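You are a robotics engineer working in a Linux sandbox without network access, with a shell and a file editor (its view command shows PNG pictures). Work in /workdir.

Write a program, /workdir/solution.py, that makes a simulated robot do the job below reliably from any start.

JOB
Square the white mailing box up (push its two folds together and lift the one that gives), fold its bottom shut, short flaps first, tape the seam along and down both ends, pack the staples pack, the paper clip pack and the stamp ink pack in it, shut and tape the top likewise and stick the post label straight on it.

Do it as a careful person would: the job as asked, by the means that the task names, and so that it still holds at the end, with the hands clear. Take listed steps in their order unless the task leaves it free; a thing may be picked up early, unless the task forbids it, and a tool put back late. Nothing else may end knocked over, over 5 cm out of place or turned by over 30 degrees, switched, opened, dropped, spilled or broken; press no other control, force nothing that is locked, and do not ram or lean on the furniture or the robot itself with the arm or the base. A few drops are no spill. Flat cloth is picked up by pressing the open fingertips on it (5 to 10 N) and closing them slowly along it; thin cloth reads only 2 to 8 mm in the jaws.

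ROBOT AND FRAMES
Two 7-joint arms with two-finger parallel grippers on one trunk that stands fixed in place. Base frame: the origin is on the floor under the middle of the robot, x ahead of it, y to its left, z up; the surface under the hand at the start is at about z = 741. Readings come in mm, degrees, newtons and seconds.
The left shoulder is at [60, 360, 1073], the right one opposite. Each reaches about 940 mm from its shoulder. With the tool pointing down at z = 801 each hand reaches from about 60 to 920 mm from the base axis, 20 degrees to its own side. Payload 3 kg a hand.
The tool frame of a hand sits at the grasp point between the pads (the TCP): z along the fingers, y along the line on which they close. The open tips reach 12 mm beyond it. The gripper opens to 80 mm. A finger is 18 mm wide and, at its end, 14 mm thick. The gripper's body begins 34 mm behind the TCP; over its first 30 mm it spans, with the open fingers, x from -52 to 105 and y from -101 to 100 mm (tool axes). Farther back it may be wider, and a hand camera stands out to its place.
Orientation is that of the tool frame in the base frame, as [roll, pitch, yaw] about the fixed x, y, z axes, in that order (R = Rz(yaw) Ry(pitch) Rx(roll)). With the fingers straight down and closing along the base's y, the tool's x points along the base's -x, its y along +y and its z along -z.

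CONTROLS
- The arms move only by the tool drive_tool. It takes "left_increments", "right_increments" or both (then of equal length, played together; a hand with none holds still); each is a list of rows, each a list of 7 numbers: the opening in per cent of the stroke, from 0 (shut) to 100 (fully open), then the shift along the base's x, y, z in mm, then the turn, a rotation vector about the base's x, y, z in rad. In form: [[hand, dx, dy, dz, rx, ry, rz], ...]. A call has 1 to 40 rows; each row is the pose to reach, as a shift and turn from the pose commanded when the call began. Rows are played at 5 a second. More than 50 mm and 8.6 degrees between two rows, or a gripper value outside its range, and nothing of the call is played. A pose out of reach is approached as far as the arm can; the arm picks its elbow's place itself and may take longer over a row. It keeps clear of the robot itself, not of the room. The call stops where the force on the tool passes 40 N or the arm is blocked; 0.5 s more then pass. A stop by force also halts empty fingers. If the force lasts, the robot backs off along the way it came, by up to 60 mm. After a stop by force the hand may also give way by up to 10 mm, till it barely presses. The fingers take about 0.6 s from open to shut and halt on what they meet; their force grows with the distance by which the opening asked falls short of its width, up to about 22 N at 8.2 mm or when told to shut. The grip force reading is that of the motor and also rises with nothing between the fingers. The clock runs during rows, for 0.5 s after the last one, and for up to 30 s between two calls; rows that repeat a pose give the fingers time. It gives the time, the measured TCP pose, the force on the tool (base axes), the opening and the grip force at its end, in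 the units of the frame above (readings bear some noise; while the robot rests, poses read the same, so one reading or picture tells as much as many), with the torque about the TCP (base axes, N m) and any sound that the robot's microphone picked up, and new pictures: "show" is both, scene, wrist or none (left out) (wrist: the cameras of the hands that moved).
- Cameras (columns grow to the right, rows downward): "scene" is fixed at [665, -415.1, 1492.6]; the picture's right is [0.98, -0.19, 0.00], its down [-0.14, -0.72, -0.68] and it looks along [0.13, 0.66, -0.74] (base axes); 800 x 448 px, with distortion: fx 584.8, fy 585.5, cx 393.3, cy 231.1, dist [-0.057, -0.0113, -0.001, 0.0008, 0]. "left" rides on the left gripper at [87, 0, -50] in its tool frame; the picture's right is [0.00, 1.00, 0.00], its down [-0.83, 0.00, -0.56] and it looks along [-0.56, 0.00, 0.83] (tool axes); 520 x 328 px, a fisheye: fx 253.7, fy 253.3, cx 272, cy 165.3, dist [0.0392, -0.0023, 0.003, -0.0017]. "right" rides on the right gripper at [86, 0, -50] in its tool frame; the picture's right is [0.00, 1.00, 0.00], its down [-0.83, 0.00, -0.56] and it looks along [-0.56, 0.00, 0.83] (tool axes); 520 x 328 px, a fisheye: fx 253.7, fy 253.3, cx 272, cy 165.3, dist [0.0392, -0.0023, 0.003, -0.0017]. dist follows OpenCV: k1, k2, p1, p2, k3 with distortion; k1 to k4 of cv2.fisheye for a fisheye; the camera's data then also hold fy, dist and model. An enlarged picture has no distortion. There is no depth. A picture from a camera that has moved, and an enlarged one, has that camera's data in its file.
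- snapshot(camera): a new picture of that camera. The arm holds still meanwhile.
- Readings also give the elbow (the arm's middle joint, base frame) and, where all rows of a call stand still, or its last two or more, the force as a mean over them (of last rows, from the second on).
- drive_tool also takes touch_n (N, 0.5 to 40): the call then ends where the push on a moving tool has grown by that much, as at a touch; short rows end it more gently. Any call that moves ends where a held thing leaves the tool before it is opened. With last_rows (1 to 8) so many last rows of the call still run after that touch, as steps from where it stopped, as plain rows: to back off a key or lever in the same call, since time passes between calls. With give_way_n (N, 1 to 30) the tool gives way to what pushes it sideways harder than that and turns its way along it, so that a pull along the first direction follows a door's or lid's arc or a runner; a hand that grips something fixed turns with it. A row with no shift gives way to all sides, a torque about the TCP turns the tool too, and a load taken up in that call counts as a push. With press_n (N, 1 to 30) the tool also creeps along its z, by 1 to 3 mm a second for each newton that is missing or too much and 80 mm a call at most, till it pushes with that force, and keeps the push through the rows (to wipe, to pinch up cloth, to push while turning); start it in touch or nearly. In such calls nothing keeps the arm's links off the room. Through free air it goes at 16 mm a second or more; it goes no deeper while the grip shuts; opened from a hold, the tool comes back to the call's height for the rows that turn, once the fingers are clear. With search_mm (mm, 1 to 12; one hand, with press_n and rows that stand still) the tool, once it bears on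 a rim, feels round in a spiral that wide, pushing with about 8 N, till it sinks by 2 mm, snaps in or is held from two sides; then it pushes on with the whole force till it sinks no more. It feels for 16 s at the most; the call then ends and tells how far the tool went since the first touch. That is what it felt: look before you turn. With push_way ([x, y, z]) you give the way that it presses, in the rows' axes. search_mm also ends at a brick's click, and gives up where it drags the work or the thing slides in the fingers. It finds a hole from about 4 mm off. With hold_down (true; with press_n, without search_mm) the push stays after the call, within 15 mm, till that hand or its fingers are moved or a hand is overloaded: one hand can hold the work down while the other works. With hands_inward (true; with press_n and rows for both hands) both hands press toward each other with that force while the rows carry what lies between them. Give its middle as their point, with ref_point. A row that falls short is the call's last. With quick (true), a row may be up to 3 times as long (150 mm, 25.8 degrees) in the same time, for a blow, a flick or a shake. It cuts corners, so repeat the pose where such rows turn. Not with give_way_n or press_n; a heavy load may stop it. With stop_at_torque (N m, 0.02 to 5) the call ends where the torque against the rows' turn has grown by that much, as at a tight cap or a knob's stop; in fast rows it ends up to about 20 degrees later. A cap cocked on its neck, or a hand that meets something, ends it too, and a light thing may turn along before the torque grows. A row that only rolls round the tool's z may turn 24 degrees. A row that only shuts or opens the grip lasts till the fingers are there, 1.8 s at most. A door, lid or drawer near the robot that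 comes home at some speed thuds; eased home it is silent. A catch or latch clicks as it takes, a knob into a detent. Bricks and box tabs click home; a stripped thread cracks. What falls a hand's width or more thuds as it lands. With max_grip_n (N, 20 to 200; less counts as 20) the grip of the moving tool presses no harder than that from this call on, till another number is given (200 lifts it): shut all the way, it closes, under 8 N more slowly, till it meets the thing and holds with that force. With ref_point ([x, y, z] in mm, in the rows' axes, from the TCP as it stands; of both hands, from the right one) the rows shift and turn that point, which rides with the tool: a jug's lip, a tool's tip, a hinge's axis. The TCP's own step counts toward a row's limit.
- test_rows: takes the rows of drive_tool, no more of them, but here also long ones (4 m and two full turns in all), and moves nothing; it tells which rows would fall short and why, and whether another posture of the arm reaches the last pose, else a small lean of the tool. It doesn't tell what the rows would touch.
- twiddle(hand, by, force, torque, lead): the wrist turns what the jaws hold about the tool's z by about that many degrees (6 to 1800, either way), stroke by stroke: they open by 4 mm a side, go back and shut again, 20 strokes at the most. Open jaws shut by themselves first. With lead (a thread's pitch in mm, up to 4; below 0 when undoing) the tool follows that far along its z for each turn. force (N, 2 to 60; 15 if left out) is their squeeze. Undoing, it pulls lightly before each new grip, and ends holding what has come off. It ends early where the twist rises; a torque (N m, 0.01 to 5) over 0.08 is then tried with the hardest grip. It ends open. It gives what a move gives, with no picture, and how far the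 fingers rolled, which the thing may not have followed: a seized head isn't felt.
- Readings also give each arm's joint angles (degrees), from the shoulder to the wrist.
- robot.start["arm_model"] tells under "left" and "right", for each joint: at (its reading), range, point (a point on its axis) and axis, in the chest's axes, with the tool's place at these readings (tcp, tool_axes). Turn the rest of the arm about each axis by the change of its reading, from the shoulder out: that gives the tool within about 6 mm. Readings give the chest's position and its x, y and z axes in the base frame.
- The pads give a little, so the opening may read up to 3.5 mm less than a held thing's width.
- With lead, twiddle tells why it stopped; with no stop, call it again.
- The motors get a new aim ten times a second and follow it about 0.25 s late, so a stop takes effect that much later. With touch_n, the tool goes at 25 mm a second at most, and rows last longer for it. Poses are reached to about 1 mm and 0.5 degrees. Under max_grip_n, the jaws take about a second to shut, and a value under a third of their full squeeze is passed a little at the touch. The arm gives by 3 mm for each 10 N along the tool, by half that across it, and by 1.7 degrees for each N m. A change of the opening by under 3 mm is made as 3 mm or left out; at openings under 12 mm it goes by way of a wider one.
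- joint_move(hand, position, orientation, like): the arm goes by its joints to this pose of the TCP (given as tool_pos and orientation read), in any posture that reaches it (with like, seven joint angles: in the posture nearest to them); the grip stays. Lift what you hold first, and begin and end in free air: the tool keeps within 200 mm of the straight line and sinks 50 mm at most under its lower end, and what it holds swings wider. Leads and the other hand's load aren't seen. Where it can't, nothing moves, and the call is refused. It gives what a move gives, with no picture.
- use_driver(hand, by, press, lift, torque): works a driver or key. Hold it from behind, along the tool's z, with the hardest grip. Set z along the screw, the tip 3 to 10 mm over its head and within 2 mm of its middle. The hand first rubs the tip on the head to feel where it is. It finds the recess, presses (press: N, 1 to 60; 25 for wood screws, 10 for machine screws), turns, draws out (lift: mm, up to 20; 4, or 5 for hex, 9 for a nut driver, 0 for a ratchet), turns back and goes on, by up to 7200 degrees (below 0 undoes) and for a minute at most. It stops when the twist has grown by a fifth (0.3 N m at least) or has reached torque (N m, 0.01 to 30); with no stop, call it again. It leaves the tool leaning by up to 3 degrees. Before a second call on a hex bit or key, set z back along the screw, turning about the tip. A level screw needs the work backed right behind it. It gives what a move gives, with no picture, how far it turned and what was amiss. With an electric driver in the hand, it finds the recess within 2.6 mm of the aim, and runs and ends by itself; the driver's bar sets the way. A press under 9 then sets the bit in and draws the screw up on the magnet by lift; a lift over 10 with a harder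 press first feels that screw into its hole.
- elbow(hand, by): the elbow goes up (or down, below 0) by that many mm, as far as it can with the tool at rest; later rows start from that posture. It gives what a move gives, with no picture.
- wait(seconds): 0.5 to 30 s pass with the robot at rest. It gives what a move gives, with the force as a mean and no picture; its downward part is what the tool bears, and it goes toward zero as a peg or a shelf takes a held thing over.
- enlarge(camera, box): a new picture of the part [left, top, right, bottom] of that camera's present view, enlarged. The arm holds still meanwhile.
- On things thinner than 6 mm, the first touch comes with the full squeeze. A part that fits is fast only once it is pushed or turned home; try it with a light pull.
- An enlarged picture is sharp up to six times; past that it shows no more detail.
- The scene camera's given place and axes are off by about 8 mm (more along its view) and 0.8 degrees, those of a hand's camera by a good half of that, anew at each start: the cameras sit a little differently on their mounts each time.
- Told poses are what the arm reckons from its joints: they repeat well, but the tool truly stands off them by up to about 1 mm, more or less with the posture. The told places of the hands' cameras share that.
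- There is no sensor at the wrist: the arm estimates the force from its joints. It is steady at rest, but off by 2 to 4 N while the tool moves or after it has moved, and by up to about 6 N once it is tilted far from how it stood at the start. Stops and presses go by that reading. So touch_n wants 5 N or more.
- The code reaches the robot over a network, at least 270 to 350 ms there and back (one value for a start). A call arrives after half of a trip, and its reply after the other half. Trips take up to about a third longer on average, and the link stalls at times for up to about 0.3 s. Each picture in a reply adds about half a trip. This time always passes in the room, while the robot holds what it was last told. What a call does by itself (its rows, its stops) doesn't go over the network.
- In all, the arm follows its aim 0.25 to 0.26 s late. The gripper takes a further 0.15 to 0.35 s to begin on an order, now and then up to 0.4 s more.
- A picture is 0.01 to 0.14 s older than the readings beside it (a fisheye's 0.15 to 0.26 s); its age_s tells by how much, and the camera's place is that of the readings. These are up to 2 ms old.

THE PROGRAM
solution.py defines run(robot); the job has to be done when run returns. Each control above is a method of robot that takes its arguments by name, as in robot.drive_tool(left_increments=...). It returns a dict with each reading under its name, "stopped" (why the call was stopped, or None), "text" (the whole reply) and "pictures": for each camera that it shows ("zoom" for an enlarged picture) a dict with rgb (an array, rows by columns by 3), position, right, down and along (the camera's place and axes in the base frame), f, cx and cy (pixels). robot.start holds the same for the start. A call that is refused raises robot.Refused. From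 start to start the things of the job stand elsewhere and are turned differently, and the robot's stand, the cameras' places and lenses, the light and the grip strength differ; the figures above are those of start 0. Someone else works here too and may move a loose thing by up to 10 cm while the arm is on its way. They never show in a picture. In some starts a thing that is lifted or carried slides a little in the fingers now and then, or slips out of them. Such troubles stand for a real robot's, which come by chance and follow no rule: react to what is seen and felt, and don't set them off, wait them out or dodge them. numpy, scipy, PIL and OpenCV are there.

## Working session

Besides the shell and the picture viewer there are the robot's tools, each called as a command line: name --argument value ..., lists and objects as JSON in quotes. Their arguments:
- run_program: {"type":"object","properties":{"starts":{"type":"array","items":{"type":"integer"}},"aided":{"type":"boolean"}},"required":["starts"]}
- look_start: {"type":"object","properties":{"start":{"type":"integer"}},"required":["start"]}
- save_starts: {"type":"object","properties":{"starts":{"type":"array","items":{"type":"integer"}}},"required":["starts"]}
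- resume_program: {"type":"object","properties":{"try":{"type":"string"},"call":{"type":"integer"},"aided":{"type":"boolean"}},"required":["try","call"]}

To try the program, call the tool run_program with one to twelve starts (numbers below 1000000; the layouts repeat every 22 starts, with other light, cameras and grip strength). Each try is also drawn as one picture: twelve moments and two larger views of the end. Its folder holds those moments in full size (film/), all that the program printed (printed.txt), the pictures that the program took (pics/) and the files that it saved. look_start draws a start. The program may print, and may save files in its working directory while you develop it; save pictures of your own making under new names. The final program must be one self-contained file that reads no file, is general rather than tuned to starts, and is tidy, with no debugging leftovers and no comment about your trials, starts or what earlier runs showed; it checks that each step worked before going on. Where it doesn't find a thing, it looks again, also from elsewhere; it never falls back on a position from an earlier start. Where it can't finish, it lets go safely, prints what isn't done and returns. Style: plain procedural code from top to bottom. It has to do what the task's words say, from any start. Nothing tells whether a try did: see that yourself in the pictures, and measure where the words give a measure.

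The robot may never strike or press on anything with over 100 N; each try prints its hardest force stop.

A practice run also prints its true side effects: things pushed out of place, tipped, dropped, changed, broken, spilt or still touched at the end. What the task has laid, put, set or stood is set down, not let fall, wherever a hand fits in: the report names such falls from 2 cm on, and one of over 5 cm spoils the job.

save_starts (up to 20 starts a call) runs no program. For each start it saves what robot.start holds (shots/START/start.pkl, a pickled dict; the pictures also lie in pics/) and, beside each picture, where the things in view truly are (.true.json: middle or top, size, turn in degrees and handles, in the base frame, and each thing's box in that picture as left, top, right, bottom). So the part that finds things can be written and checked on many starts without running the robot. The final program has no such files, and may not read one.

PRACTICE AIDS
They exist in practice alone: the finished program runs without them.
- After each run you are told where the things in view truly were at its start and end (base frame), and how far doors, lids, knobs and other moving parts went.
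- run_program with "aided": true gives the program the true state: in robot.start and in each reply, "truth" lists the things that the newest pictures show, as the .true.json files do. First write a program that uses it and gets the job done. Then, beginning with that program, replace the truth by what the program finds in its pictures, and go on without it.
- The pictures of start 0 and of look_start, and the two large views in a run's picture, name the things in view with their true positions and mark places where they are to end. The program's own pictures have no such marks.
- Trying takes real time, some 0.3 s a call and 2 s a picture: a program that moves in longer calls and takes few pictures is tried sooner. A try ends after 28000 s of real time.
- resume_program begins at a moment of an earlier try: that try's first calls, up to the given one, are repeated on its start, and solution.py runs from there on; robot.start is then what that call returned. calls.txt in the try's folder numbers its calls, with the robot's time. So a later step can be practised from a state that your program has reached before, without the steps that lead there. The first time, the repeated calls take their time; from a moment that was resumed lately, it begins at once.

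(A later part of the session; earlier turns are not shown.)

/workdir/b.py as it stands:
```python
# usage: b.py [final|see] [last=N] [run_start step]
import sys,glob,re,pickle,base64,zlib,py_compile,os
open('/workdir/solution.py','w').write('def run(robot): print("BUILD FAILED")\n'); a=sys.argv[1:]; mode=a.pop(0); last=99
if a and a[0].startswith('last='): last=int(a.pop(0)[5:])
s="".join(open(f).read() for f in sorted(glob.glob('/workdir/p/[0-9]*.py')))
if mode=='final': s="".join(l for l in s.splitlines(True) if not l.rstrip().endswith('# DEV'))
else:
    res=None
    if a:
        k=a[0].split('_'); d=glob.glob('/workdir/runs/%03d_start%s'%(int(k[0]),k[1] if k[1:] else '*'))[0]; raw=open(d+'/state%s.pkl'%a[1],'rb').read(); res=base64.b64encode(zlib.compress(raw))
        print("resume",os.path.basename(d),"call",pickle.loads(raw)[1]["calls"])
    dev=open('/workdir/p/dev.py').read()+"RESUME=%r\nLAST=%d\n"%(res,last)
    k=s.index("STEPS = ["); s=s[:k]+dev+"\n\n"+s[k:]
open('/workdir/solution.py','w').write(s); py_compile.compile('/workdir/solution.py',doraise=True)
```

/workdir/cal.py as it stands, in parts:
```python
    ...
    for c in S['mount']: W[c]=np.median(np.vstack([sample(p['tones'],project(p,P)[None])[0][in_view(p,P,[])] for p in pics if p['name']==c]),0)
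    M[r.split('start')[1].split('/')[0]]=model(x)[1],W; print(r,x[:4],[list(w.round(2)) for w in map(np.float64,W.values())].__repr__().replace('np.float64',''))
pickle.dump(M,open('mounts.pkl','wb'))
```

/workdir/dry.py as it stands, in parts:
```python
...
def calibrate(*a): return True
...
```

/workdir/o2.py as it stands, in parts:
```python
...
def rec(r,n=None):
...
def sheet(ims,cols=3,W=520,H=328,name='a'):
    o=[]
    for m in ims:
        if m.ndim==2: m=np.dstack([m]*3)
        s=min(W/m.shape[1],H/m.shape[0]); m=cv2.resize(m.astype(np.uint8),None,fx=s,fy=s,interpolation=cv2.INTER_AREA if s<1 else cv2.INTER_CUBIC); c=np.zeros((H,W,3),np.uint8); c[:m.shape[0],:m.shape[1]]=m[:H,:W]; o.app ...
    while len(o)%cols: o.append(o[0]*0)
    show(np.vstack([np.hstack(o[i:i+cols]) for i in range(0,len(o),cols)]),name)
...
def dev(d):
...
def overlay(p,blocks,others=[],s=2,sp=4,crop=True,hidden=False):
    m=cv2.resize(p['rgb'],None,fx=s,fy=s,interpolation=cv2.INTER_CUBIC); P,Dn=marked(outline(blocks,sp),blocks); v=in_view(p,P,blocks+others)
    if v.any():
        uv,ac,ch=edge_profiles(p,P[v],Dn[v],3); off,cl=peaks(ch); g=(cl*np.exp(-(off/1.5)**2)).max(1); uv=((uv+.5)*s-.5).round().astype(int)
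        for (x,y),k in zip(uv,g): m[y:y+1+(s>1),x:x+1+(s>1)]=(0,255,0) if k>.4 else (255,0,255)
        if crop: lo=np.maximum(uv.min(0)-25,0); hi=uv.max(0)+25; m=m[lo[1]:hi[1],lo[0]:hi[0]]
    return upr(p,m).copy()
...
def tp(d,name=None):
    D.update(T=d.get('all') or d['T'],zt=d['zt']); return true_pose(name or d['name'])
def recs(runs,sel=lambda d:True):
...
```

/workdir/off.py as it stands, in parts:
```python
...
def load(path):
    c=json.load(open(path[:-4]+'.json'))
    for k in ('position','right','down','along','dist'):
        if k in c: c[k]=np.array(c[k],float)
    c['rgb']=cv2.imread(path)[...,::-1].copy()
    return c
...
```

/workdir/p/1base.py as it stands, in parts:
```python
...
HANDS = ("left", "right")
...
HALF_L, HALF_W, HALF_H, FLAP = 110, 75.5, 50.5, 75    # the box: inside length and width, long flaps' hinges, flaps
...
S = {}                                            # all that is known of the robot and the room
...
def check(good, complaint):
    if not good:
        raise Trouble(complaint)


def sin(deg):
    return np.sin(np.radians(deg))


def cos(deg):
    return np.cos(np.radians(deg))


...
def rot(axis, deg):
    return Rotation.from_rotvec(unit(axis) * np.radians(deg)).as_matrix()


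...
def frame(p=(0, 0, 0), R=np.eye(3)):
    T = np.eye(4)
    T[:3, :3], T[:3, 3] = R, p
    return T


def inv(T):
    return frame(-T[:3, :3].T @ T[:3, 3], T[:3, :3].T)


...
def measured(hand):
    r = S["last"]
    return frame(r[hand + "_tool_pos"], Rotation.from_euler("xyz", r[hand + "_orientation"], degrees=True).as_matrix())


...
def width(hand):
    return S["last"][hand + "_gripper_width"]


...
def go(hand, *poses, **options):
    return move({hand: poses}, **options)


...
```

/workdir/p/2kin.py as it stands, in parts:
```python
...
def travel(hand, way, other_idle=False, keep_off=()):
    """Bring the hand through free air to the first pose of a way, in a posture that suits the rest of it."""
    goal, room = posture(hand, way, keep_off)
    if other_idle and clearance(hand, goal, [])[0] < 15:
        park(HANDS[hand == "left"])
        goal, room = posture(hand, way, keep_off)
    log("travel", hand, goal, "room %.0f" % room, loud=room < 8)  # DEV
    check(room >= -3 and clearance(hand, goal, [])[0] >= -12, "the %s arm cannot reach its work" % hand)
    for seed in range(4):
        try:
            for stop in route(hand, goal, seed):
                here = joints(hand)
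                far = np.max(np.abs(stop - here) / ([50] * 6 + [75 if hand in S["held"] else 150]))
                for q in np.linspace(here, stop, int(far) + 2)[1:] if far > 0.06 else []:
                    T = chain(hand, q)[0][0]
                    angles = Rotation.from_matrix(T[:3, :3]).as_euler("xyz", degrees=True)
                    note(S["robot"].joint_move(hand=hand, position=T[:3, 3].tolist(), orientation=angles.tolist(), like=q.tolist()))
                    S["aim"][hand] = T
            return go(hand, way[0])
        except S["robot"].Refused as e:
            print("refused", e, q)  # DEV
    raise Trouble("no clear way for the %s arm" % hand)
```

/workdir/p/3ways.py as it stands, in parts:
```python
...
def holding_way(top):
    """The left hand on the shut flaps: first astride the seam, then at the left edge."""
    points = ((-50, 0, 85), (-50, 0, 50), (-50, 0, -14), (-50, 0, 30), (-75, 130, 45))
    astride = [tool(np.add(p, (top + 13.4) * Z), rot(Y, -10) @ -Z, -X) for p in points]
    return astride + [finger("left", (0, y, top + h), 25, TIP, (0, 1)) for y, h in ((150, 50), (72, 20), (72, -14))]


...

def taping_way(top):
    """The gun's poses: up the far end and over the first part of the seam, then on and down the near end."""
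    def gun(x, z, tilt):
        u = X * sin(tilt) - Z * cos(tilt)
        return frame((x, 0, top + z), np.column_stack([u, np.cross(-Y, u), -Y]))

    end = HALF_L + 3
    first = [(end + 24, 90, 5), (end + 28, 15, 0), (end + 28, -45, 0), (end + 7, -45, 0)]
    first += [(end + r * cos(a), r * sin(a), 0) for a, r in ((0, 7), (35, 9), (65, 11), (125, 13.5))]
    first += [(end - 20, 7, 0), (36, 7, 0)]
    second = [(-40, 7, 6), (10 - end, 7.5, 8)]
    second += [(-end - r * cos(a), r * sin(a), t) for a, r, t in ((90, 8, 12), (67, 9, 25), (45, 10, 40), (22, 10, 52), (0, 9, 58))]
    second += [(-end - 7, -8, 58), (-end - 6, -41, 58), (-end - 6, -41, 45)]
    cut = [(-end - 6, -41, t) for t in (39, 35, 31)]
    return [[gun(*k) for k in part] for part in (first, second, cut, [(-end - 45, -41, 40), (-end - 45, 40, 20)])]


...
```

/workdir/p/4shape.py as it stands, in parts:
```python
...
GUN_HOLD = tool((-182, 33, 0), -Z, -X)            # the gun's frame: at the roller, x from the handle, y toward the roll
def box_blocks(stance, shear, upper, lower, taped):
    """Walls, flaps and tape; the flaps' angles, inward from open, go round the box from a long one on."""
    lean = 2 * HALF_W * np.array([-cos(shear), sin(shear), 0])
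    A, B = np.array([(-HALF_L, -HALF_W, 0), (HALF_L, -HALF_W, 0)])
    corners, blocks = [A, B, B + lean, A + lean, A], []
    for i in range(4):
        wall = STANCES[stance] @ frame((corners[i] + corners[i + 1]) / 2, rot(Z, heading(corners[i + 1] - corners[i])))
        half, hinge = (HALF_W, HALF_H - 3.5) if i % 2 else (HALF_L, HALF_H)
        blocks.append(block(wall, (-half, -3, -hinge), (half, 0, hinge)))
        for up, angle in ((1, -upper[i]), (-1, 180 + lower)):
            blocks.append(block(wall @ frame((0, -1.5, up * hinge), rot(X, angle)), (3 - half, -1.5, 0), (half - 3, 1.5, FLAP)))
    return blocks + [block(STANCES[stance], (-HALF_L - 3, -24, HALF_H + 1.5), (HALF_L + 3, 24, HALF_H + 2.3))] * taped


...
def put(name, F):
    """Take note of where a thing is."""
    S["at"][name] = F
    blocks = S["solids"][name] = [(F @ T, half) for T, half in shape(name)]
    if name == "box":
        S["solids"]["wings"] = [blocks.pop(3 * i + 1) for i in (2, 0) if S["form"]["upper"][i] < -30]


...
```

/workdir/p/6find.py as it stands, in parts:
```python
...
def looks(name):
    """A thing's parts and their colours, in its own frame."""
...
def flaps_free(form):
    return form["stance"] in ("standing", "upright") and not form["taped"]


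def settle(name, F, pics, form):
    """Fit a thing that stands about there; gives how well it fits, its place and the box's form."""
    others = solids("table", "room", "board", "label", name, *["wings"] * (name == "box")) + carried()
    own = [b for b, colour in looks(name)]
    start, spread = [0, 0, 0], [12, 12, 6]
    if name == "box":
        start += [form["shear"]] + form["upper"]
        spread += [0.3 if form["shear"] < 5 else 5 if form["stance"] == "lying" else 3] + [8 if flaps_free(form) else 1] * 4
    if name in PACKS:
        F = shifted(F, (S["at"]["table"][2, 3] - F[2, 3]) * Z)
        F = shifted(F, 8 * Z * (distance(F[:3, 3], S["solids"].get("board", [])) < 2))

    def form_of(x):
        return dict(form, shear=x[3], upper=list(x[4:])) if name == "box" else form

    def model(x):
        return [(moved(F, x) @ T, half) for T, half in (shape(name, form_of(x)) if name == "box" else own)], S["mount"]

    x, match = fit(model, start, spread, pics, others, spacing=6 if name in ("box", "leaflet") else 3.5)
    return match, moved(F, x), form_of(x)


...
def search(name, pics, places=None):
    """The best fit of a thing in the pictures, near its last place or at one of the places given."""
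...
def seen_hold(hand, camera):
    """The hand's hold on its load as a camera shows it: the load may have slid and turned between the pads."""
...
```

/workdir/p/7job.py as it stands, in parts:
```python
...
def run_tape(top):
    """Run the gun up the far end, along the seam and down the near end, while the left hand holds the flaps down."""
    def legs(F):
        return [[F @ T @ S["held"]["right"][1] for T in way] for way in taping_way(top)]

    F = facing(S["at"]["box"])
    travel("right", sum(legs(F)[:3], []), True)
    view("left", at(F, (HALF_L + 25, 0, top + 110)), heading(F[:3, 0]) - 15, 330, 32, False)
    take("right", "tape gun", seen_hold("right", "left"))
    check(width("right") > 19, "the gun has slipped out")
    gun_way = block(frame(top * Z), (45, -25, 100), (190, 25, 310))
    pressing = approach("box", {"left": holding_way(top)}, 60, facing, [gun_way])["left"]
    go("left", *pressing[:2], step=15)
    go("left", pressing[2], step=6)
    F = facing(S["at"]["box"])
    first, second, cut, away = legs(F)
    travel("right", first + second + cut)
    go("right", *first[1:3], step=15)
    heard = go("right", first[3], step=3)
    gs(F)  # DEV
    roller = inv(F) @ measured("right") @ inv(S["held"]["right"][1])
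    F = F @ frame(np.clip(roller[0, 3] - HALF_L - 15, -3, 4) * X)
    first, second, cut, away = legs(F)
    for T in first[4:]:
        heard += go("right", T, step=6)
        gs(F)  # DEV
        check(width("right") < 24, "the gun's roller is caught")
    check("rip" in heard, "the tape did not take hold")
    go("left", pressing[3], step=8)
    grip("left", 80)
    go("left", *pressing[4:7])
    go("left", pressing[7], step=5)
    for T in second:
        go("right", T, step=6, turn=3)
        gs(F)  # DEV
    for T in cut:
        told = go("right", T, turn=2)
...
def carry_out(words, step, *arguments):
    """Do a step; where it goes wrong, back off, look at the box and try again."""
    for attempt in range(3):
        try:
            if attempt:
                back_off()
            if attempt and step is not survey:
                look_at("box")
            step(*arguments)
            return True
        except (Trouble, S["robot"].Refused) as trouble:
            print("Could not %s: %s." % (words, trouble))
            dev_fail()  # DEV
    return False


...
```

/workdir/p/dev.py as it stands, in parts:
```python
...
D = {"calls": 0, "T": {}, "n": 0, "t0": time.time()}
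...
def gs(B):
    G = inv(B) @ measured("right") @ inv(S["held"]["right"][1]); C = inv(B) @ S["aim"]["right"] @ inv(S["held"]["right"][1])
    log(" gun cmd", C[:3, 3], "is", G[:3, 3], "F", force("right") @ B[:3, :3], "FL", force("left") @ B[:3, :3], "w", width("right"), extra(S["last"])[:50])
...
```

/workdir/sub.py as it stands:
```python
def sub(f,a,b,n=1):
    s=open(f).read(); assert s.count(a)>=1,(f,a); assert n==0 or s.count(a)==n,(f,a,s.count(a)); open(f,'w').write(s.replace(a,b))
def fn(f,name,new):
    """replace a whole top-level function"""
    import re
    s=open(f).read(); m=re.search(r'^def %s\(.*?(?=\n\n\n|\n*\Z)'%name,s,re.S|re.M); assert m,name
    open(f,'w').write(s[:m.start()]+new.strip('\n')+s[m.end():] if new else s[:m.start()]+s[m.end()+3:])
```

```bash
cd /workdir && cat /tmp/dryall.txt | cut -c1-200; for r in 0 7; do grep -E "calibrate|surveyed|table" runs/061_start$r/log.txt | sed 's/np.float64//g' | cut -c1-250 | tail -3;  grep -A32 "== 8" runs/061_start$r/log.txt | grep -vE "travel|^ |^$|File" | cut -c1-170; done
```

```text
 0 step 20 tilt 31 room 13 {} []
 1 step 20 tilt 43 room 7 {} []
 2 step 20 tilt 24 room 14 {'8 arms8,33': (-11, '1671/tape_s/run_ta'), '18 arms8,33': (-6, '1671/tape_s/run_ta')} []
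 3 step 20 tilt 45 room 7 {} []
 4 step 20 tilt 24 room 8 {} []
 5 step 20 tilt 46 room 12 {'18 arms8,33': (-6, '1671/tape_s/run_ta')} []
 6 step 20 tilt 25 room 10 {'18 arms8,33': (-5, '1671/tape_s/run_ta')} []
 7 step 20 tilt 42 room 6 {} []
 8 step 20 tilt 27 room 14 {} []
 9 step 20 tilt 24 room 12 {'18 arms8,33': (-5, '1671/tape_s/run_ta')} []
10 step 20 tilt 33 room 13 {} []
11 step 20 tilt 42 room 6 {} []
12 step 20 tilt 31 room 9 {} []
13 step 20 tilt 20 room 6 {} []
14 step 20 tilt 33 room 10 {} []
15 step 20 tilt 39 room 14 {} []
16 step 20 tilt 28 room 11 {'8 arms8,33': (-12, '1671/tape_s/run_ta')} []
17 step 20 tilt 25 room 6 {} []
18 step 20 tilt 48 room 10 {} []
19 step 20 tilt 39 room 10 {} []
20 step 20 tilt 39 room 14 {} []
21 step 20 tilt 24 room 8 {} []
40 calibrate [0.6 0.  0.  0. ] 0.71 [(349, (0.62)), (403, (0.69)), (379, (0.71)), (304, (0.69)), (398, (0.69)), (380, (0.71)), (406, (0.79)), (361, (0.74)), (171, (0.72))] [-2.1  6.8  2.8  0.2  0.3  0.2 -2.8 -1.5 10.   0.1  0.3  0.   3.6 -1.5  1.1  0
40 table [342.4 721.2 740.5] 14.2 72.20742747187614
40 surveyed z err -0.5
216 == 8 tape the bottom call 216 clock 452 real 424 cpu 49
219   locate tape gun rec 27 0.61 moved [0.8 0.8 0.2] err [-0.6 -3.  -0.5 -0.1]
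224   check tape gun rec 28 0.54 moved [-2.4  3.   0. ] err [-3.  -0.1 -0.5 -0. ]
227   ! 227 drive_tool stopped in row 7 (right hand): the held thing left the tool; the commanded pose is now the measured one
<run_path>.Trouble: stopped in row 7 (right hand): the held thing left the tool; the commanded pose is now the measured one
227 at call 227 L [ 459.2  306.2 1128.9] F[ 1.2 -1.7  1. ] w80.0 R [ 730.1 -151.2  836.7] F[ 0.  -0.6 -0.3] w0.0 stopped in row 7 (right hand): the held thing left the to
230 babof=53 fbof=53 lbof=93 rbof=94 baw=93 lw=87 rw=87
237   locate box rec 30 0.59 moved [-0.7  0.1  0. ] err [-1.9  1.  -0.5 -0.1] [92. 57. 95. 57. 98.] [0. 4. 2. 3. 5.]
240   locate tape gun rec 31 0.61 moved [ -3.9 -15.2   1.2] err [-0.3 -1.9 -0.5  0.1]
244   check tape gun rec 32 0.52 moved [-2.3  2.8  0. ] err [-2.7  0.9 -0.5  0.2]
247 route right free 28 ends 28
52 calibrate [-0.1  0.2 -0.  -0. ] 0.76 [(260, (0.75)), (422, (0.75)), (359, (0.69)), (305, (0.7)), (412, (0.79)), (371, (0.76)), (387, (0.76)), (300, (0.79)), (413, (0.84))] [-0.2  3.1 -1.4 -0.2 -0.4  0.   3.  -0.1 -7.3 -0.1 -0.1 -0.   1.3  5.1 -5.8
52 table [632.2 404.9 749.5] -14.100000000000003 101.71302546188235
52 surveyed z err -0.5
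232 == 8 tape the bottom call 232 clock 484 real 443 cpu 50
235   locate tape gun rec 28 0.69 moved [ 0.7  1.8 -0.2] err [ 1.3  5.1 -0.5  0.7]
236 route right free 62 ends 62
243   check tape gun rec 29 0.55 moved [ 3.7 -1.6  0.1] err [ 5.   3.6 -0.5  0.8]
246 route right free 23 ends 23
253   held tape gun rec 30 0.58 [-7.6  0.2  0.8]
258   check box rec 31 0.55 moved [ 0.3 -1.1 -0.5] err [-3.8  1.5 -0.5 -0.4] [93. 52. 72. 56. 93.] [ -1.  -1. -21.   3.  -0.]
263  gun cmd [120.  -0. 133.] is [122.   -0.6 132.6] F [-0.   2.3 -7.9] FL [-5.6  1.9 25.4] w 22.0 
264  gun cmd [120.  -0. 178.] is [125.1  -0.8 177.5] F [ 0.7  2.  -9.1] FL [-5.3  2.  24.8] w 22.0 heard: rip
265  gun cmd [120.4  -0.  183.2] is [122.3  -0.7 184.2] F [ 0.7  1.3 -5.9] FL [-4.9  1.8 24.8] w 22.0 
266  gun cmd [117.6  -0.  188. ] is [119.4   0.4 188.5] F [ 0.3  1.9 -4.7] FL [-5.2  1.8 25.1] w 22.0 heard: rip
267  gun cmd [105.3  -0.  189.1] is [114.4  -0.9 189.7] F [ 6.   2.7 -3.6] FL [-5.4  1.9 25.1] w 22.3 
268  gun cmd [ 93.  -0. 185.] is [104.5  -0.8 188.4] F [5.9 1.7 4.2] FL [-5.1  1.8 25. ] w 23.4 
269  gun cmd [ 36.   0. 185.] is [ 54.8  -4.9 185.1] F [10.8  0.4 -1.3] FL [-6.   2.8 25.3] w 29.5 
<run_path>.Trouble: the gun's roller is caught
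```

```bash
cd /workdir && for r in 13 7 4; do echo "-- $r"; grep -h " gun cmd" runs/059_start$r/printed.txt | head -20 | sed 's/ FL \[[^]]*\]//; s/ gun cmd//; s/  */ /g' | cut -c1-100; done; echo; grep -A50 "^247 route" runs/061_start0/log.txt | grep -E "held|check|gun cmd|at call|=" | grep -v "^ " | cut -c1-200 | head -12
```

```text
-- 13
 [120. 0. 133.] is [125.1 -0.9 133.1] F [ 1.2 0.7 -5.3] w 22.0 heard: rip
 [120. -0. 178.] is [123.7 -2.4 178.1] F [-0.4 0.3 -4.6] w 22.0 heard: rip
 [120.4 -0. 183.2] is [120.5 -0.6 184. ] F [-2.2 -0.7 -5.1] w 22.0 
 [117.6 0. 188. ] is [116.6 -0.7 187.8] F [-3.4 -0.7 -5.8] w 22.0 
 [105.3 0. 189.1] is [104.5 0.7 191.1] F [-2.5 -0.1 1.3] w 22.0 heard: rip
 [ 93. -0. 185.] is [ 92.2 0.6 191.1] F [-1.3 0.1 8.3] w 22.0 heard: rip
 [ 36. 0. 185.] is [ 36.4 0.5 190.8] F [-2.2 -0. 10.8] w 22.0 heard: rip, rip
 [-40. -0. 185.] is [-39.4 1. 191.1] F [-2.5 1.1 11.3] w 22.0 heard: rip, rip
 [-103. -0. 185.5] is [-101.3 0.6 191.2] F [-1.5 -0. 11.1] w 22.0 heard: rip, rip
 [-113. -0. 186.] is [-118.2 0.2 185.1] F [-5.8 -0.4 -3.5] w 22.0 
 [-116.5 -0. 186.3] is [-116.5 0. 186.5] F [-3.5 -1.1 -5.1] w 22.0 
 [-120.1 -0. 185.1] is [-120.4 -0.4 184.9] F [-3.5 -1. -5.5] w 22.0 
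 [-122.3 0. 181.7] is [-123.1 -0.1 180.8] F [-4.3 -1.3 -4.9] w 22.0 
 [-122. 0. 178.] is [-124.5 0.3 175.9] F [-6.3 -0.7 -5. ] w 22.0 heard: rip
 [-120. 0. 170.] is [-123.5 0.8 167.5] F [-9.6 -0.9 -5. ] w 22.0 
 [-119. -0. 137.] is [-122.9 1.3 134.3] F [-7.5 -0.7 -4.5] w 22.3 heard: rip
 [-119. -0. 137.] is [-122.2 0.3 135. ] F [-7.3 -1.5 -5.2] w 22.3 
 [-119. 0. 137.] is [-123.7 0.6 135.4] F [-10.7 -0.7 -4.2] w 22.3 heard: snap
 [120. -0. 59.] is [126. -0.8 58.1] F [ 3.2 -2.7 -6.9] w 22.0 heard: rip
 [120. -0. 104.] is [124. -1.5 103.8] F [ 0.6 -2.6 -6.4] w 22.0 
-- 7
 [120. -0. 133.] is [126.4 -1.1 133.1] F [ 2.7 2.6 -6.7] w 22.0 heard: rip
 [120. -0. 178.] is [124.1 -1.1 177.8] F [ 2. 1.1 -4.2] w 22.0 heard: rip
 [120.4 -0. 183.2] is [119.7 -0.4 183.2] F [-2.3 2.3 -7.9] w 22.0 
 [117.6 -0. 188. ] is [117.6 -0.1 187.9] F [-2.4 1.3 -7.8] w 22.0 
 [105.3 0. 189.1] is [104.9 0.5 190.4] F [-2.5 1.2 -2.3] w 22.0 heard: rip
 [ 93. -0. 185.] is [ 93.1 0. 190.3] F [0.2 1.8 9.9] w 22.0 
 [ 36. -0. 185.] is [ 35.8 0.4 190.3] F [-0.1 2. 9.7] w 22.0 heard: rip, rip
 [-40. -0. 185.] is [-40. 1.1 190.4] F [-0.3 0.8 11.2] w 22.0 heard: rip, rip
 [-103. -0. 185.5] is [-102.5 0.4 190.6] F [-1.2 -0.1 10.8] w 22.0 heard: rip, rip
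 [-113. -0. 186.] is [-118.7 -0.7 187.4] F [-5. 1.7 -5.1] w 22.0 
 [-116.5 -0. 186.3] is [-119.6 -1.2 185.6] F [-2. 0.9 -6.3] w 22.0 
 [-120.1 0. 185.1] is [-120.7 -1. 184.6] F [-1.8 1.3 -6.6] w 22.0 
 [-122.3 -0. 181.7] is [-123.2 -0.1 181.6] F [-3.9 1.9 -5.7] w 22.0 
 [-122. -0. 178.] is [-124.7 0.6 177.3] F [-9. 2.9 -5.7] w 22.0 heard: rip
 [-120. -0. 170.] is [-124.9 0.3 166.7] F [-8.2 1.9 -6.7] w 22.0 
 [-119. -0. 137.] is [-123.7 0.8 134.3] F [-9.1 2.3 -7.6] w 22.0 heard: rip
 [-119. 0. 137.] is [-122.6 0.5 134.9] F [-5.7 1.9 -7.9] w 22.0 
 [-119. -0. 137.] is [-124.7 -0. 134.7] F [-8.4 2.8 -8.6] w 22.0 heard: snap
-- 4
 [120. -0. 133.] is [125.9 -0.4 133. ] F [ 4.1 3.3 -1.1] w 22.0 heard: rip
 [120. -0. 178.] is [123.1 -0.3 178.8] F [2. 1.9 0.3] w 22.1 heard: rip
 [120.4 0. 183.2] is [120.5 1. 183.3] F [-0. 1.9 0. ] w 22.0 
 [117.6 0. 188. ] is [117.8 0.3 187.5] F [-0.3 2.1 -0.6] w 22.0 
 [105.3 -0. 189.1] is [104.9 1.5 190.9] F [0.6 3.4 5.2] w 22.0 heard: rip
 [ 93. -0. 185.] is [ 92.7 0.8 190.7] F [ 1.4 3.4 13.4] w 22.0 
 [ 36. -0. 185.] is [ 35.6 0.8 190.7] F [ 1.7 2.2 15.8] w 22.0 heard: rip, rip
 [-40. 0. 185.] is [-39.8 0.8 190.7] F [ 2.7 2.9 17.4] w 22.0 heard: rip, rip
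 [-103. 0. 185.5] is [-102.3 1.3 190.6] F [ 1.3 2.1 16.2] w 22.0 heard: rip, rip
 [-113. 0. 186.] is [-111.4 0.5 190.7] F [ 0.3 3.5 13.6] w 22.0 
 [-116.5 -0. 186.3] is [-118. -0.1 185.8] F [-0.5 1.6 -1.5] w 22.1 
 [-120.1 -0. 185.1] is [-120.5 0.3 185.2] F [-0.8 2.3 -1.5] w 22.2 
 [-122.3 0. 181.7] is [-122.5 0.8 181.4] F [-1.8 2.9 -1.5] w 22.2 
 [-122. 0. 178.] is [-124.1 -0.1 175.8] F [-3.5 2. -0.5] w 22.2 
 [-120. 0. 170.] is [-123.7 0.6 167.6] F [-5.3 3.1 -0.3] w 22.2 heard: rip
 [-119. -0. 137.] is [-122.7 0.6 134.5] F [-4. 3.2 -1.1] w 22.4 heard: rip
 [-119. -0. 137.] is [-120.8 0.1 135.8] F [-2.3 2.8 -1.6] w 22.5 
 [-119. -0. 137.] is [-123.1 0.6 135.2] F [-4.8 2.6 0.8] w 22.5 heard: snap

254   held tape gun rec 33 0.59 [7.4 1.2 1.2]
259   check box rec 34 0.53 moved [-1.8  2.7  0.1] err [-3.7  3.7 -0.5 -0. ] [92. 52. 96. 59. 99.] [-0. -1.  2.  5.  6.]
264  gun cmd [120.   0. 133.] is [125.1  -0.3 132.5] F [ 1.5  1.  -3.2] FL [-7.2 -1.5 33.6] w 22.1 
265  gun cmd [120.   0. 178.] is [121.6  -0.2 178. ] F [-1.5  1.7 -3.3] FL [-6.8 -1.8 33.5] w 22.1 
266  gun cmd [120.4   0.  183.2] is [121.1   0.1 183.2] F [-1.1  2.2 -2.5] FL [-7.  -1.9 33.7] w 22.1 
267  gun cmd [117.6   0.  188. ] is [118.    0.3 187.4] F [-1.3  1.9 -2.7] FL [-6.6 -1.6 33.1] w 22.1 
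268  gun cmd [105.3   0.  189.1] is [106.6  -0.4 188.5] F [-1.1  2.1 -3.7] FL [-6.7 -1.6 33.3] w 22.1 
269  gun cmd [ 93.   0. 185.] is [ 93.1   0.3 187.1] F [-1.1  3.1  4.9] FL [-6.4 -1.8 33.2] w 22.1 heard: rip
270  gun cmd [ 36.   0. 185.] is [ 36.8  -0.7 187.1] F [1.  3.2 5.7] FL [-6.3 -1.6 32.9] w 22.1 heard: rip, rip
274 at call 274 L [579.1 268.5 933.8] F[ 0.2 -3.5  3.1] w80.0 R [ 646.8  198.9 1116.8] F[-0.7  0.8  3.1] w22.1 stopped in row 7 (left hand): the force on the tool passed its limit at 44 N (the reading
277 babof=90 fbof=90 lbof=93 rbof=94 baw=93 lw=87 rw=87
290   held tape gun rec 37 0.60 [ 0.1  0.  -0. ]
```

```bash
cd /workdir && cat > t.py <<'E'
exec(open('o2.py').read())
np.set_printoptions(precision=2)
M=pickle.load(open('mounts.pkl','rb')); ims=[]
for r,ns in (('0',(31,32,33)),('7',(28,29,30))):
    for n in ns:
        d=rec('61_'+r,n); pics=dev(d)
        if d['kind']=='held':
            G=measured('right')@inv(GUN_HOLD@frame((d['x'][0],0,d['x'][1]),rot(Y,d['x'][2])))
        else:
            G=d['fit'][1]; m0=S['mount']; S['mount']=M[r][0]; m,F,_=search('tape gun',pics); print('old mount',m,(inv(d['pose'])@F)[:2,3]); S['mount']=m0
        ims.append(overlay(pics[0],[(G@B,hf) for (B,hf),_ in looks('tape gun')],s=3,sp=2.5))
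    for c in HANDS: print(r,c,M[r][0][c],S['mount'][c])
sheet(ims,3,520,480)
E
python3 t.py
```

```text
old mount 0.7316933528049498 [0.63 1.17]
old mount 0.7521263420136418 [0.4  1.12]
0 left [-1.07  8.9  -0.89  0.13  0.15  0.18] [-2.09  6.84  2.77  0.19  0.27  0.21]
0 right [-2.72  0.56  6.25  0.06  0.24 -0.06] [-2.82 -1.45  9.98  0.13  0.27  0.05]
old mount 0.7755510353891943 [0.25 0.7 ]
old mount 0.7678489210259226 [ 0.   -0.67]
7 left [-1.5   2.9   1.63  0.14 -0.18  0.12] [-0.19  3.1  -1.39 -0.22 -0.35  0.04]
7 right [ 1.22 -2.42 -3.42 -0.07  0.06  0.12] [ 3.04 -0.06 -7.3  -0.1  -0.14 -0.04]
```

View /workdir/v/a.png

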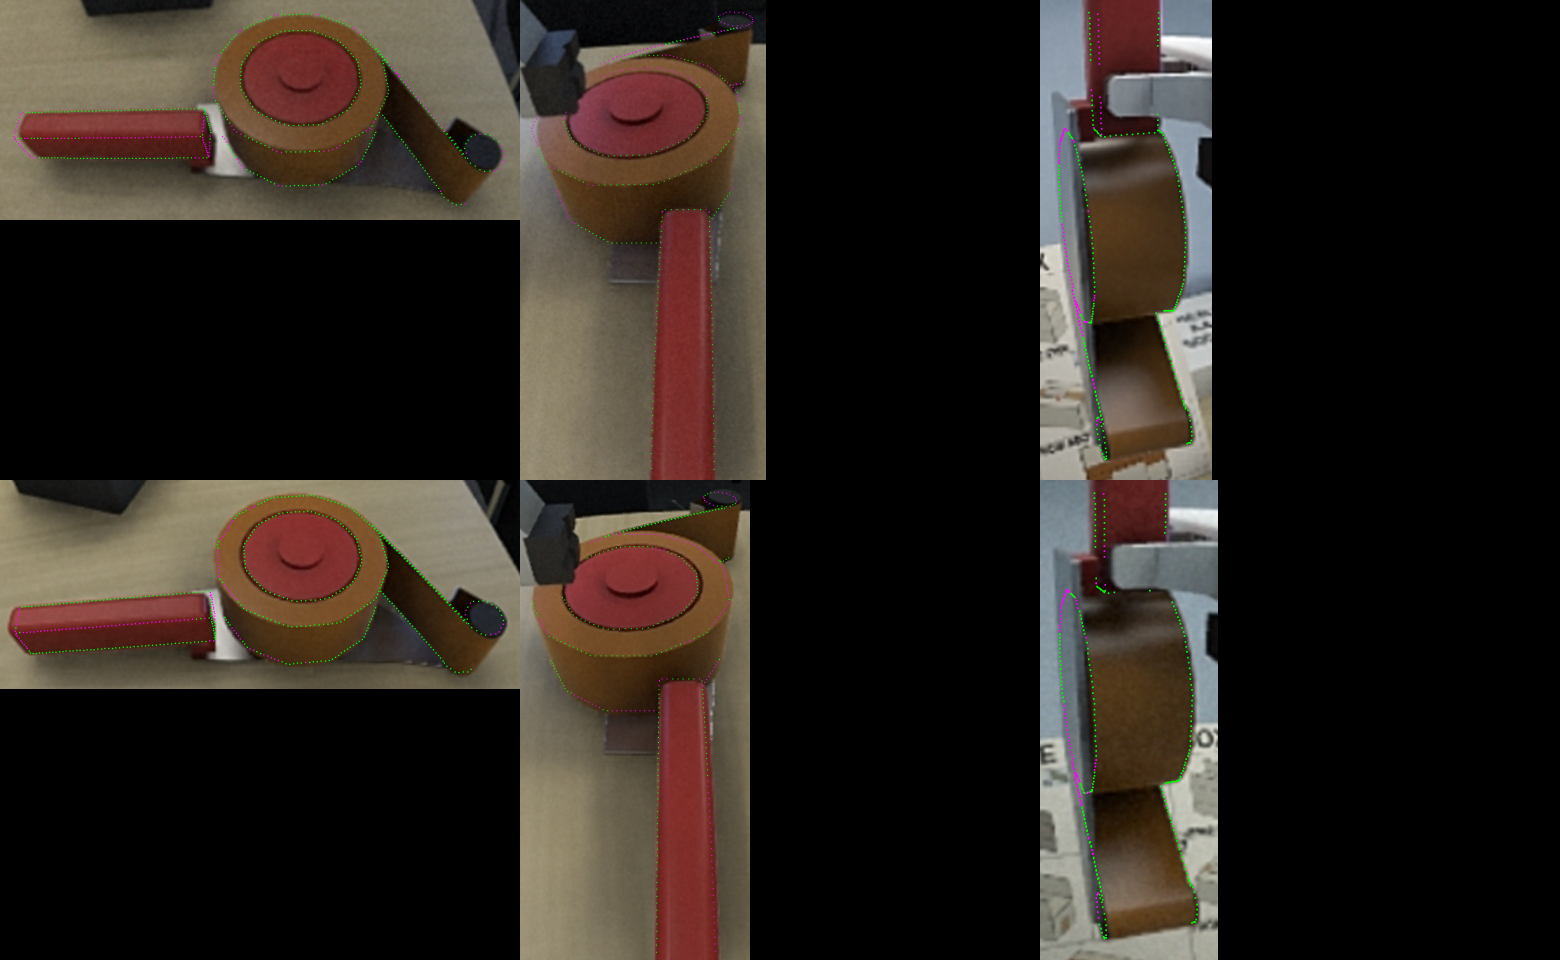

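```bash
cd /workdir && for r in 0 7; do grep -E "calibrate|surveyed|table" runs/061_start$r/log.txt | sed 's/np.float64//g; s/\[(.*)\]//' | cut -c1-250; done; cat > t.py <<'E'
exec(open('o2.py').read())
np.set_printoptions(precision=2)
def log(*a,**k): print(a[1],a[2],a[-1][:12])
for r in ('59_0','61_0','59_7','61_7'):
    for d,pics in recs([r],lambda d:d['kind']=='calib'):
        pics=pics[3:] if r[0]=='6' else pics
        print(r,d['zt'],S['at']['box'][:3,3],S['form']); put('box',tp(d)); calibrate(pics,.1)
E
python3 t.py
```

```text
3 table [338.5 720.3 741. ] 13.9 47.5300931930542
34 calibrate [ 4.1 -4.2  5.   0.4] 0.71  [-1.8  9.5 -1.2  0.2  0.2  0.3 -2.6  1.7  5.2  0.2  0.3  0.   3.5 -2.6 -0.4  0.2  0.2 -0.1]
34 table [342.4 721.2 746. ] 13.9 73.01698684692383
40 calibrate [0.6 0.  0.  0. ] 0.71  [-2.1  6.8  2.8  0.2  0.3  0.2 -2.8 -1.5 10.   0.1  0.3  0.   3.6 -1.5  1.1  0.1  0.2 -0.1]
40 table [342.4 721.2 740.5] 14.2 72.20742747187614
40 surveyed z err -0.5
3 table [633.8 412.6 741. ] -14.200000000000005 29.501922607421875
33 calibrate [-5.  -1.9  4.4  0.2] 0.77  [-0.7  0.5  1.5 -0.3 -0.3  0.   3.1 -3.1 -4.2 -0.2 -0.2 -0.1  1.6  5.3 -2.1 -1.   0.6 -0.6]
33 table [632.2 404.9 745.4] -14.100000000000003 102.20641484670341
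52 calibrate [-0.1  0.2 -0.  -0. ] 0.76  [-0.2  3.1 -1.4 -0.2 -0.4  0.   3.  -0.1 -7.3 -0.1 -0.1 -0.   1.3  5.1 -5.8 -0.9  0.6 -0.5]
52 table [632.2 404.9 749.5] -14.100000000000003 101.71302546188235
52 surveyed z err -0.5
59_0 741.0 [712. 249. 741.] {'stance': 'lying', 'shear': 2, 'upper': [0, 0, 0, 0], 'lower': 0, 'taped': False}
[ 0.09 -0.01 -0.   -0.19] 0.77 [-1.06  8.9  -0.89  0.13  0.15  0.18 -2.72  0.56  6.26  0.06  0.23 -0.06]
61_0 741.0 [712.28 249.08 740.5 ] {'stance': 'lying', 'shear': np.float64(0.5512080185310608), 'upper': [np.float64(-0.544486792211396), np.float64(1.5526615710504799), np.float64(0.6151404706747685), np.float64(0.0498727019751092)], 'lower': 0, 'taped': False}
[ 0.23  0.07  0.02 -0.1 ] 0.71 [-2.03  7.03  2.44  0.18  0.25  0.22 -2.79 -1.15  9.54  0.14  0.27  0.05]
59_7 750.0 [ 694.35 -154.7   750.  ] {'stance': 'lying', 'shear': 2, 'upper': [0, 0, 0, 0], 'lower': 0, 'taped': False}
[-0.21  0.26  0.   -0.63] 0.79 [-1.49  2.9   1.62  0.14 -0.18  0.11  1.23 -2.41 -3.42 -0.07  0.06  0.12]
61_7 750.0 [ 692.55 -155.82  749.5 ] {'stance': 'lying', 'shear': np.float64(3.927421379782175), 'upper': [np.float64(-0.06135103554407961), np.float64(-1.9786668447912494), np.float64(-1.8457716275195968), np.float64(0.0)], 'lower': 0, 'taped': False}
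[-0.83  0.98 -0.01 -0.64] 0.76 [-0.12  3.42 -1.74 -0.21 -0.37  0.04  3.02  0.33 -7.67 -0.08 -0.14 -0.03]
```

```bash
cd /workdir && python3 - <<'E'
from sub import *
sub('p/6find.py','''        spread += [0.3 if form["shear"] < 5 else 5 if form["stance"] == "lying" else 3] + [8 if flaps_free(form) else 1] * 4''','''        spread += [0.01 if form["shear"] < 5 else 5 if form["stance"] == "lying" else 3] + [8 if flaps_free(form) else 0.01] * 4''')
E
cat > t.py <<'E'
exec(open('o2.py').read())
M=pickle.load(open('mounts.pkl','rb'))
for r,n in (('0',33),('7',30)):
    d=rec('61_'+r,n); pics=dev(d); S['mount']=M[r][0]; pictures=lambda c:pics; seen_hold('right','left'); print(D['held'][2:])
E
python3 t.py; for r in 13 7 4; do grep -h " gun cmd" runs/059_start$r/printed.txt | sed -n '1p;9p;19p;27p' | sed 's/.*FL//; s/ w .*//' | tr '\n' ' '; echo; done; grep -h "locate box" runs/061_start[07]/log.txt | cut -c1-150 | sed 's/  */ /g'
```

```text
(array([4. , 0.7, 1.2]), np.float64(0.590220444576518))
(array([-4.9,  1. ,  0.6]), np.float64(0.5811374399874565))
 [-1.7  0.3 22.5]  [-4.  -0.3 26.1]  [-4.7  1.2 25.2]  [-8.7  0.8 27.2] 
 [-5.3  1.8 24.6]  [-6.1  2.3 26.7] 
 [-5.1 -1.4 27.7]  [-11.    1.   32.2] 
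34 locate box rec 3 0.41 moved [ 2.6 4.1 -0.3] err [-4.4 4.2 0. -0.5] [ 1. -1. 2. 1. 0.] [-1. -0. 1. -0. 0.]
47 locate box rec 12 0.76 moved [-1.2 -0.8 0. ] err [-0.9 -0.8 -0.5 -0.1] [ 1. -1. 1. -0. 0.] [-1. -0. -1. -1. 0.]
71 locate box rec 14 0.76 moved [1.8 0.6 0.4] err [-1.5 -1. -0.5 -0. ] [ 1. -1. 0. -1. 0.] [-1. -0. -0. -1. 0.]
95 locate box rec 16 0.65 moved [-0.8 1.4 0. ] err [-1.3 2.2 -0.5 0.3] [23. -1. 1. -1. 0.] [-2. -0. 0. -0. -0.]
119 locate box rec 18 0.61 moved [-0.4 -6.8 0.3] err [-1.6 -0.6 -0.5 -0.4] [90. -1. 0. 0. -0.] [ 0. -0. -1. 2. -0.]
150 locate box rec 20 0.65 moved [-1.3 -1.8 0.3] err [-1.3 0.5 -0.5 0.4] [91. 3. -0. 0. -2.] [ 1. 3. -0. 0. -2.]
171 locate box rec 22 0.60 moved [-1.2 0.1 0.3] err [-1.4 0.5 -0.5 0.6] [91. 3. 99. 1. 97.] [-0. 3. 6. 1. 3.]
190 locate box rec 24 0.60 moved [ 1. 0.6 -0.1] err [-2.3 1.3 -0.5 0.1] [92. -1. 95. 1. 99.] [ 1. -1. 2. 1. 6.]
216 locate box rec 26 0.59 moved [ 0.6 0.5 -0.2] err [-1.2 0.8 -0.5 -0.1] [92. 57. 95. 57. 99.] [-0. 4. 2. 3. 6.]
237 locate box rec 30 0.59 moved [-0.7 0.1 0. ] err [-1.9 1. -0.5 -0.1] [92. 57. 95. 57. 98.] [0. 4. 2. 3. 5.]
283 locate box rec 36 0.55 moved [-0.4 -0.6 0.1] err [-2.3 1.3 -0.5 0. ] [92. 89. 92. 92. 35.] [ 0. -2. -1. 1. -64.]
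33 locate box rec 3 0.49 moved [ 3.3 3.9 -0.8] err [ 4.3 2.6 -9. -0.8] [ 4. -0. -2. -2. 0.] [ 2. -0. -1. -0. 0.]
59 locate box rec 13 0.79 moved [-0.8 -1.1 -0. ] err [-1.7 -0.1 -0.5 -0.6] [ 4. 0. -2. -2. 0.] [ 2. 0. -0. 0. 0.]
82 locate box rec 15 0.77 moved [3.5 0.9 0.4] err [-1.4 0. -0.5 -0.5] [ 4. 0. -3. -2. 0.] [ 2. 0. -0. 0. 0.]
107 locate box rec 17 0.71 moved [-0.4 -1.7 -0.1] err [-1. -0.5 -0.5 -0.6] [27. 0. -3. -2. 0.] [ 1. -0. 0. -0. -0.]
131 locate box rec 19 0.64 moved [-1. -4. 0.3] err [-1.6 -1.4 -0.5 -0.3] [90. 0. -1. -4. 0.] [ 0. 0. 1. -2. 0.]
162 locate box rec 21 0.68 moved [-1.1 -1.9 0.1] err [-1.3 0.5 -0.5 0.3] [91. -3. 1. 1. 2.] [ 1. -3. 1. 1. 2.]
184 locate box rec 23 0.69 moved [-1. 0.2 0.2] err [-1.2 -0.1 -0.5 -0.5] [91. -2. 89. 1. 91.] [ 0. -3. -3. 1. -3.]
205 locate box rec 25 0.59 moved [0.5 1.2 0.2] err [-2.3 0.8 -0.5 -0.2] [93. -2. 87. 4. 91.] [ 2. -1. -5. 4. -2.]
232 locate box rec 27 0.54 moved [-2. 0.7 0.2] err [-4.1 2.6 -0.5 0.1] [93. 48. 86. 53. 95.] [ 1. -5. -6. -0. 2.]
278 locate box rec 33 0.65 moved [ 1.7 0.1 -0.3] err [-3.3 2.4 -0.5 -0.2] [93. 76. 85. 83. 95.] [-0. -3. -7. 4. 2.]
308 locate box rec 37 0.59 moved [0.1 0. 0. ] err [-4.1 2.1 -0.5 -0.2] [93. 86. 88. 90. 95.] [-0. -5. -4. -1. 1.]
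```

```bash
cd /workdir && python3 - <<'E'
from sub import *
sub('p/4shape.py','''    A, B = np.array([(-HALF_L, -HALF_W, 0), (HALF_L, -HALF_W, 0)])
''','''    A, B = np.outer((-HALF_L, HALF_L), X) - (HALF_W * Y if stance == "lying" else lean / 2)
''')
f='p/3ways.py'
sub(f,'(-50, 0, -14)','(-50, 0, -12)'); sub(f,'(72, -14)','(72, -10)')
sub(f,'''    first = [(end + 24, 90, 5), (end + 28, 15, 0), (end + 28, -45, 0), (end + 7, -45, 0)]
    first += [(end + r * cos(a), r * sin(a), 0) for a, r in ((0, 7), (35, 9), (65, 11), (125, 13.5))]
    first += [(end - 20, 7, 0), (36, 7, 0)]
''','''    first = [(end + 24, 90, 5), (end + 28, 15, 0), (end + 28, -45, 0), (end + 7 - deeper, -45, 0), (end + 7 - deeper, -6, 0)]
    first += [(end + 7, 5, 0), (end + 4.5, 11, 0), (end - 7, 12.5, 0), (end - 20, 7, 0), (45, 7, -4)]
''')
sub(f,'def taping_way(top):','def taping_way(top, deeper=0):')
f='p/7job.py'
sub(f,'''    def legs(F):
        return [[F @ T @ S["held"]["right"][1] for T in way] for way in taping_way(top)]
''','''    def legs(F, deeper=0):
        return [[F @ T @ S["held"]["right"][1] for T in way] for way in taping_way(top, deeper)]
''')
sub(f,'''    heard = go("right", first[3], step=3)
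    gs(F)  # DEV
    roller = inv(F) @ measured("right") @ inv(S["held"]["right"][1])
    F = F @ frame(np.clip(roller[0, 3] - HALF_L - 15, -3, 4) * X)
    first, second, cut, away = legs(F)
    for T in first[4:]:
        heard += go("right", T, step=6)
        gs(F)  # DEV
        check(width("right") < 24, "the gun's roller is caught")
    check("rip" in heard, "the tape did not take hold")
''','''    for deeper in np.arange(0, 10, 1.5):
        stuck = "rip" in go("right", legs(F, deeper)[0][3], step=3)
        gs(F)  # DEV
        if stuck:
            break
    check(stuck, "the tape did not take hold")
    roller = inv(F) @ measured("right") @ inv(S["held"]["right"][1])
    wall = np.clip(roller[0, 3] - HALF_L - 15, -2, 4)
    F = F @ frame(wall * X)
    first, second, cut, away = legs(F, deeper + max(wall, 0) + 1)
    for T in first[4:]:
        go("right", T, step=6)
        gs(F)  # DEV
        check(width("right") < 24, "the gun's roller is caught")
''')
sub(f,'(45, -25, 100)','(55, -25, 100)')
sub(f,'''look at the box and try again."""
    for attempt in range(3):''','''look at the box and try again."""
    for attempt in range(4):''')
sub('p/2kin.py','''                    S["aim"][hand] = T
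''','''                    S["aim"][hand] = measured(hand) if S["last"]["stopped"] else T
                    check(not S["last"]["stopped"], S["last"]["stopped"])
''')
E
python3 b.py see
```

```text
(no output)
```

```bash
cd /workdir && sed -i 's/deeper + max(wall, 0) + 1/deeper + wall + 1/' p/7job.py && python3 b.py see && echo built
```

```text
built
```

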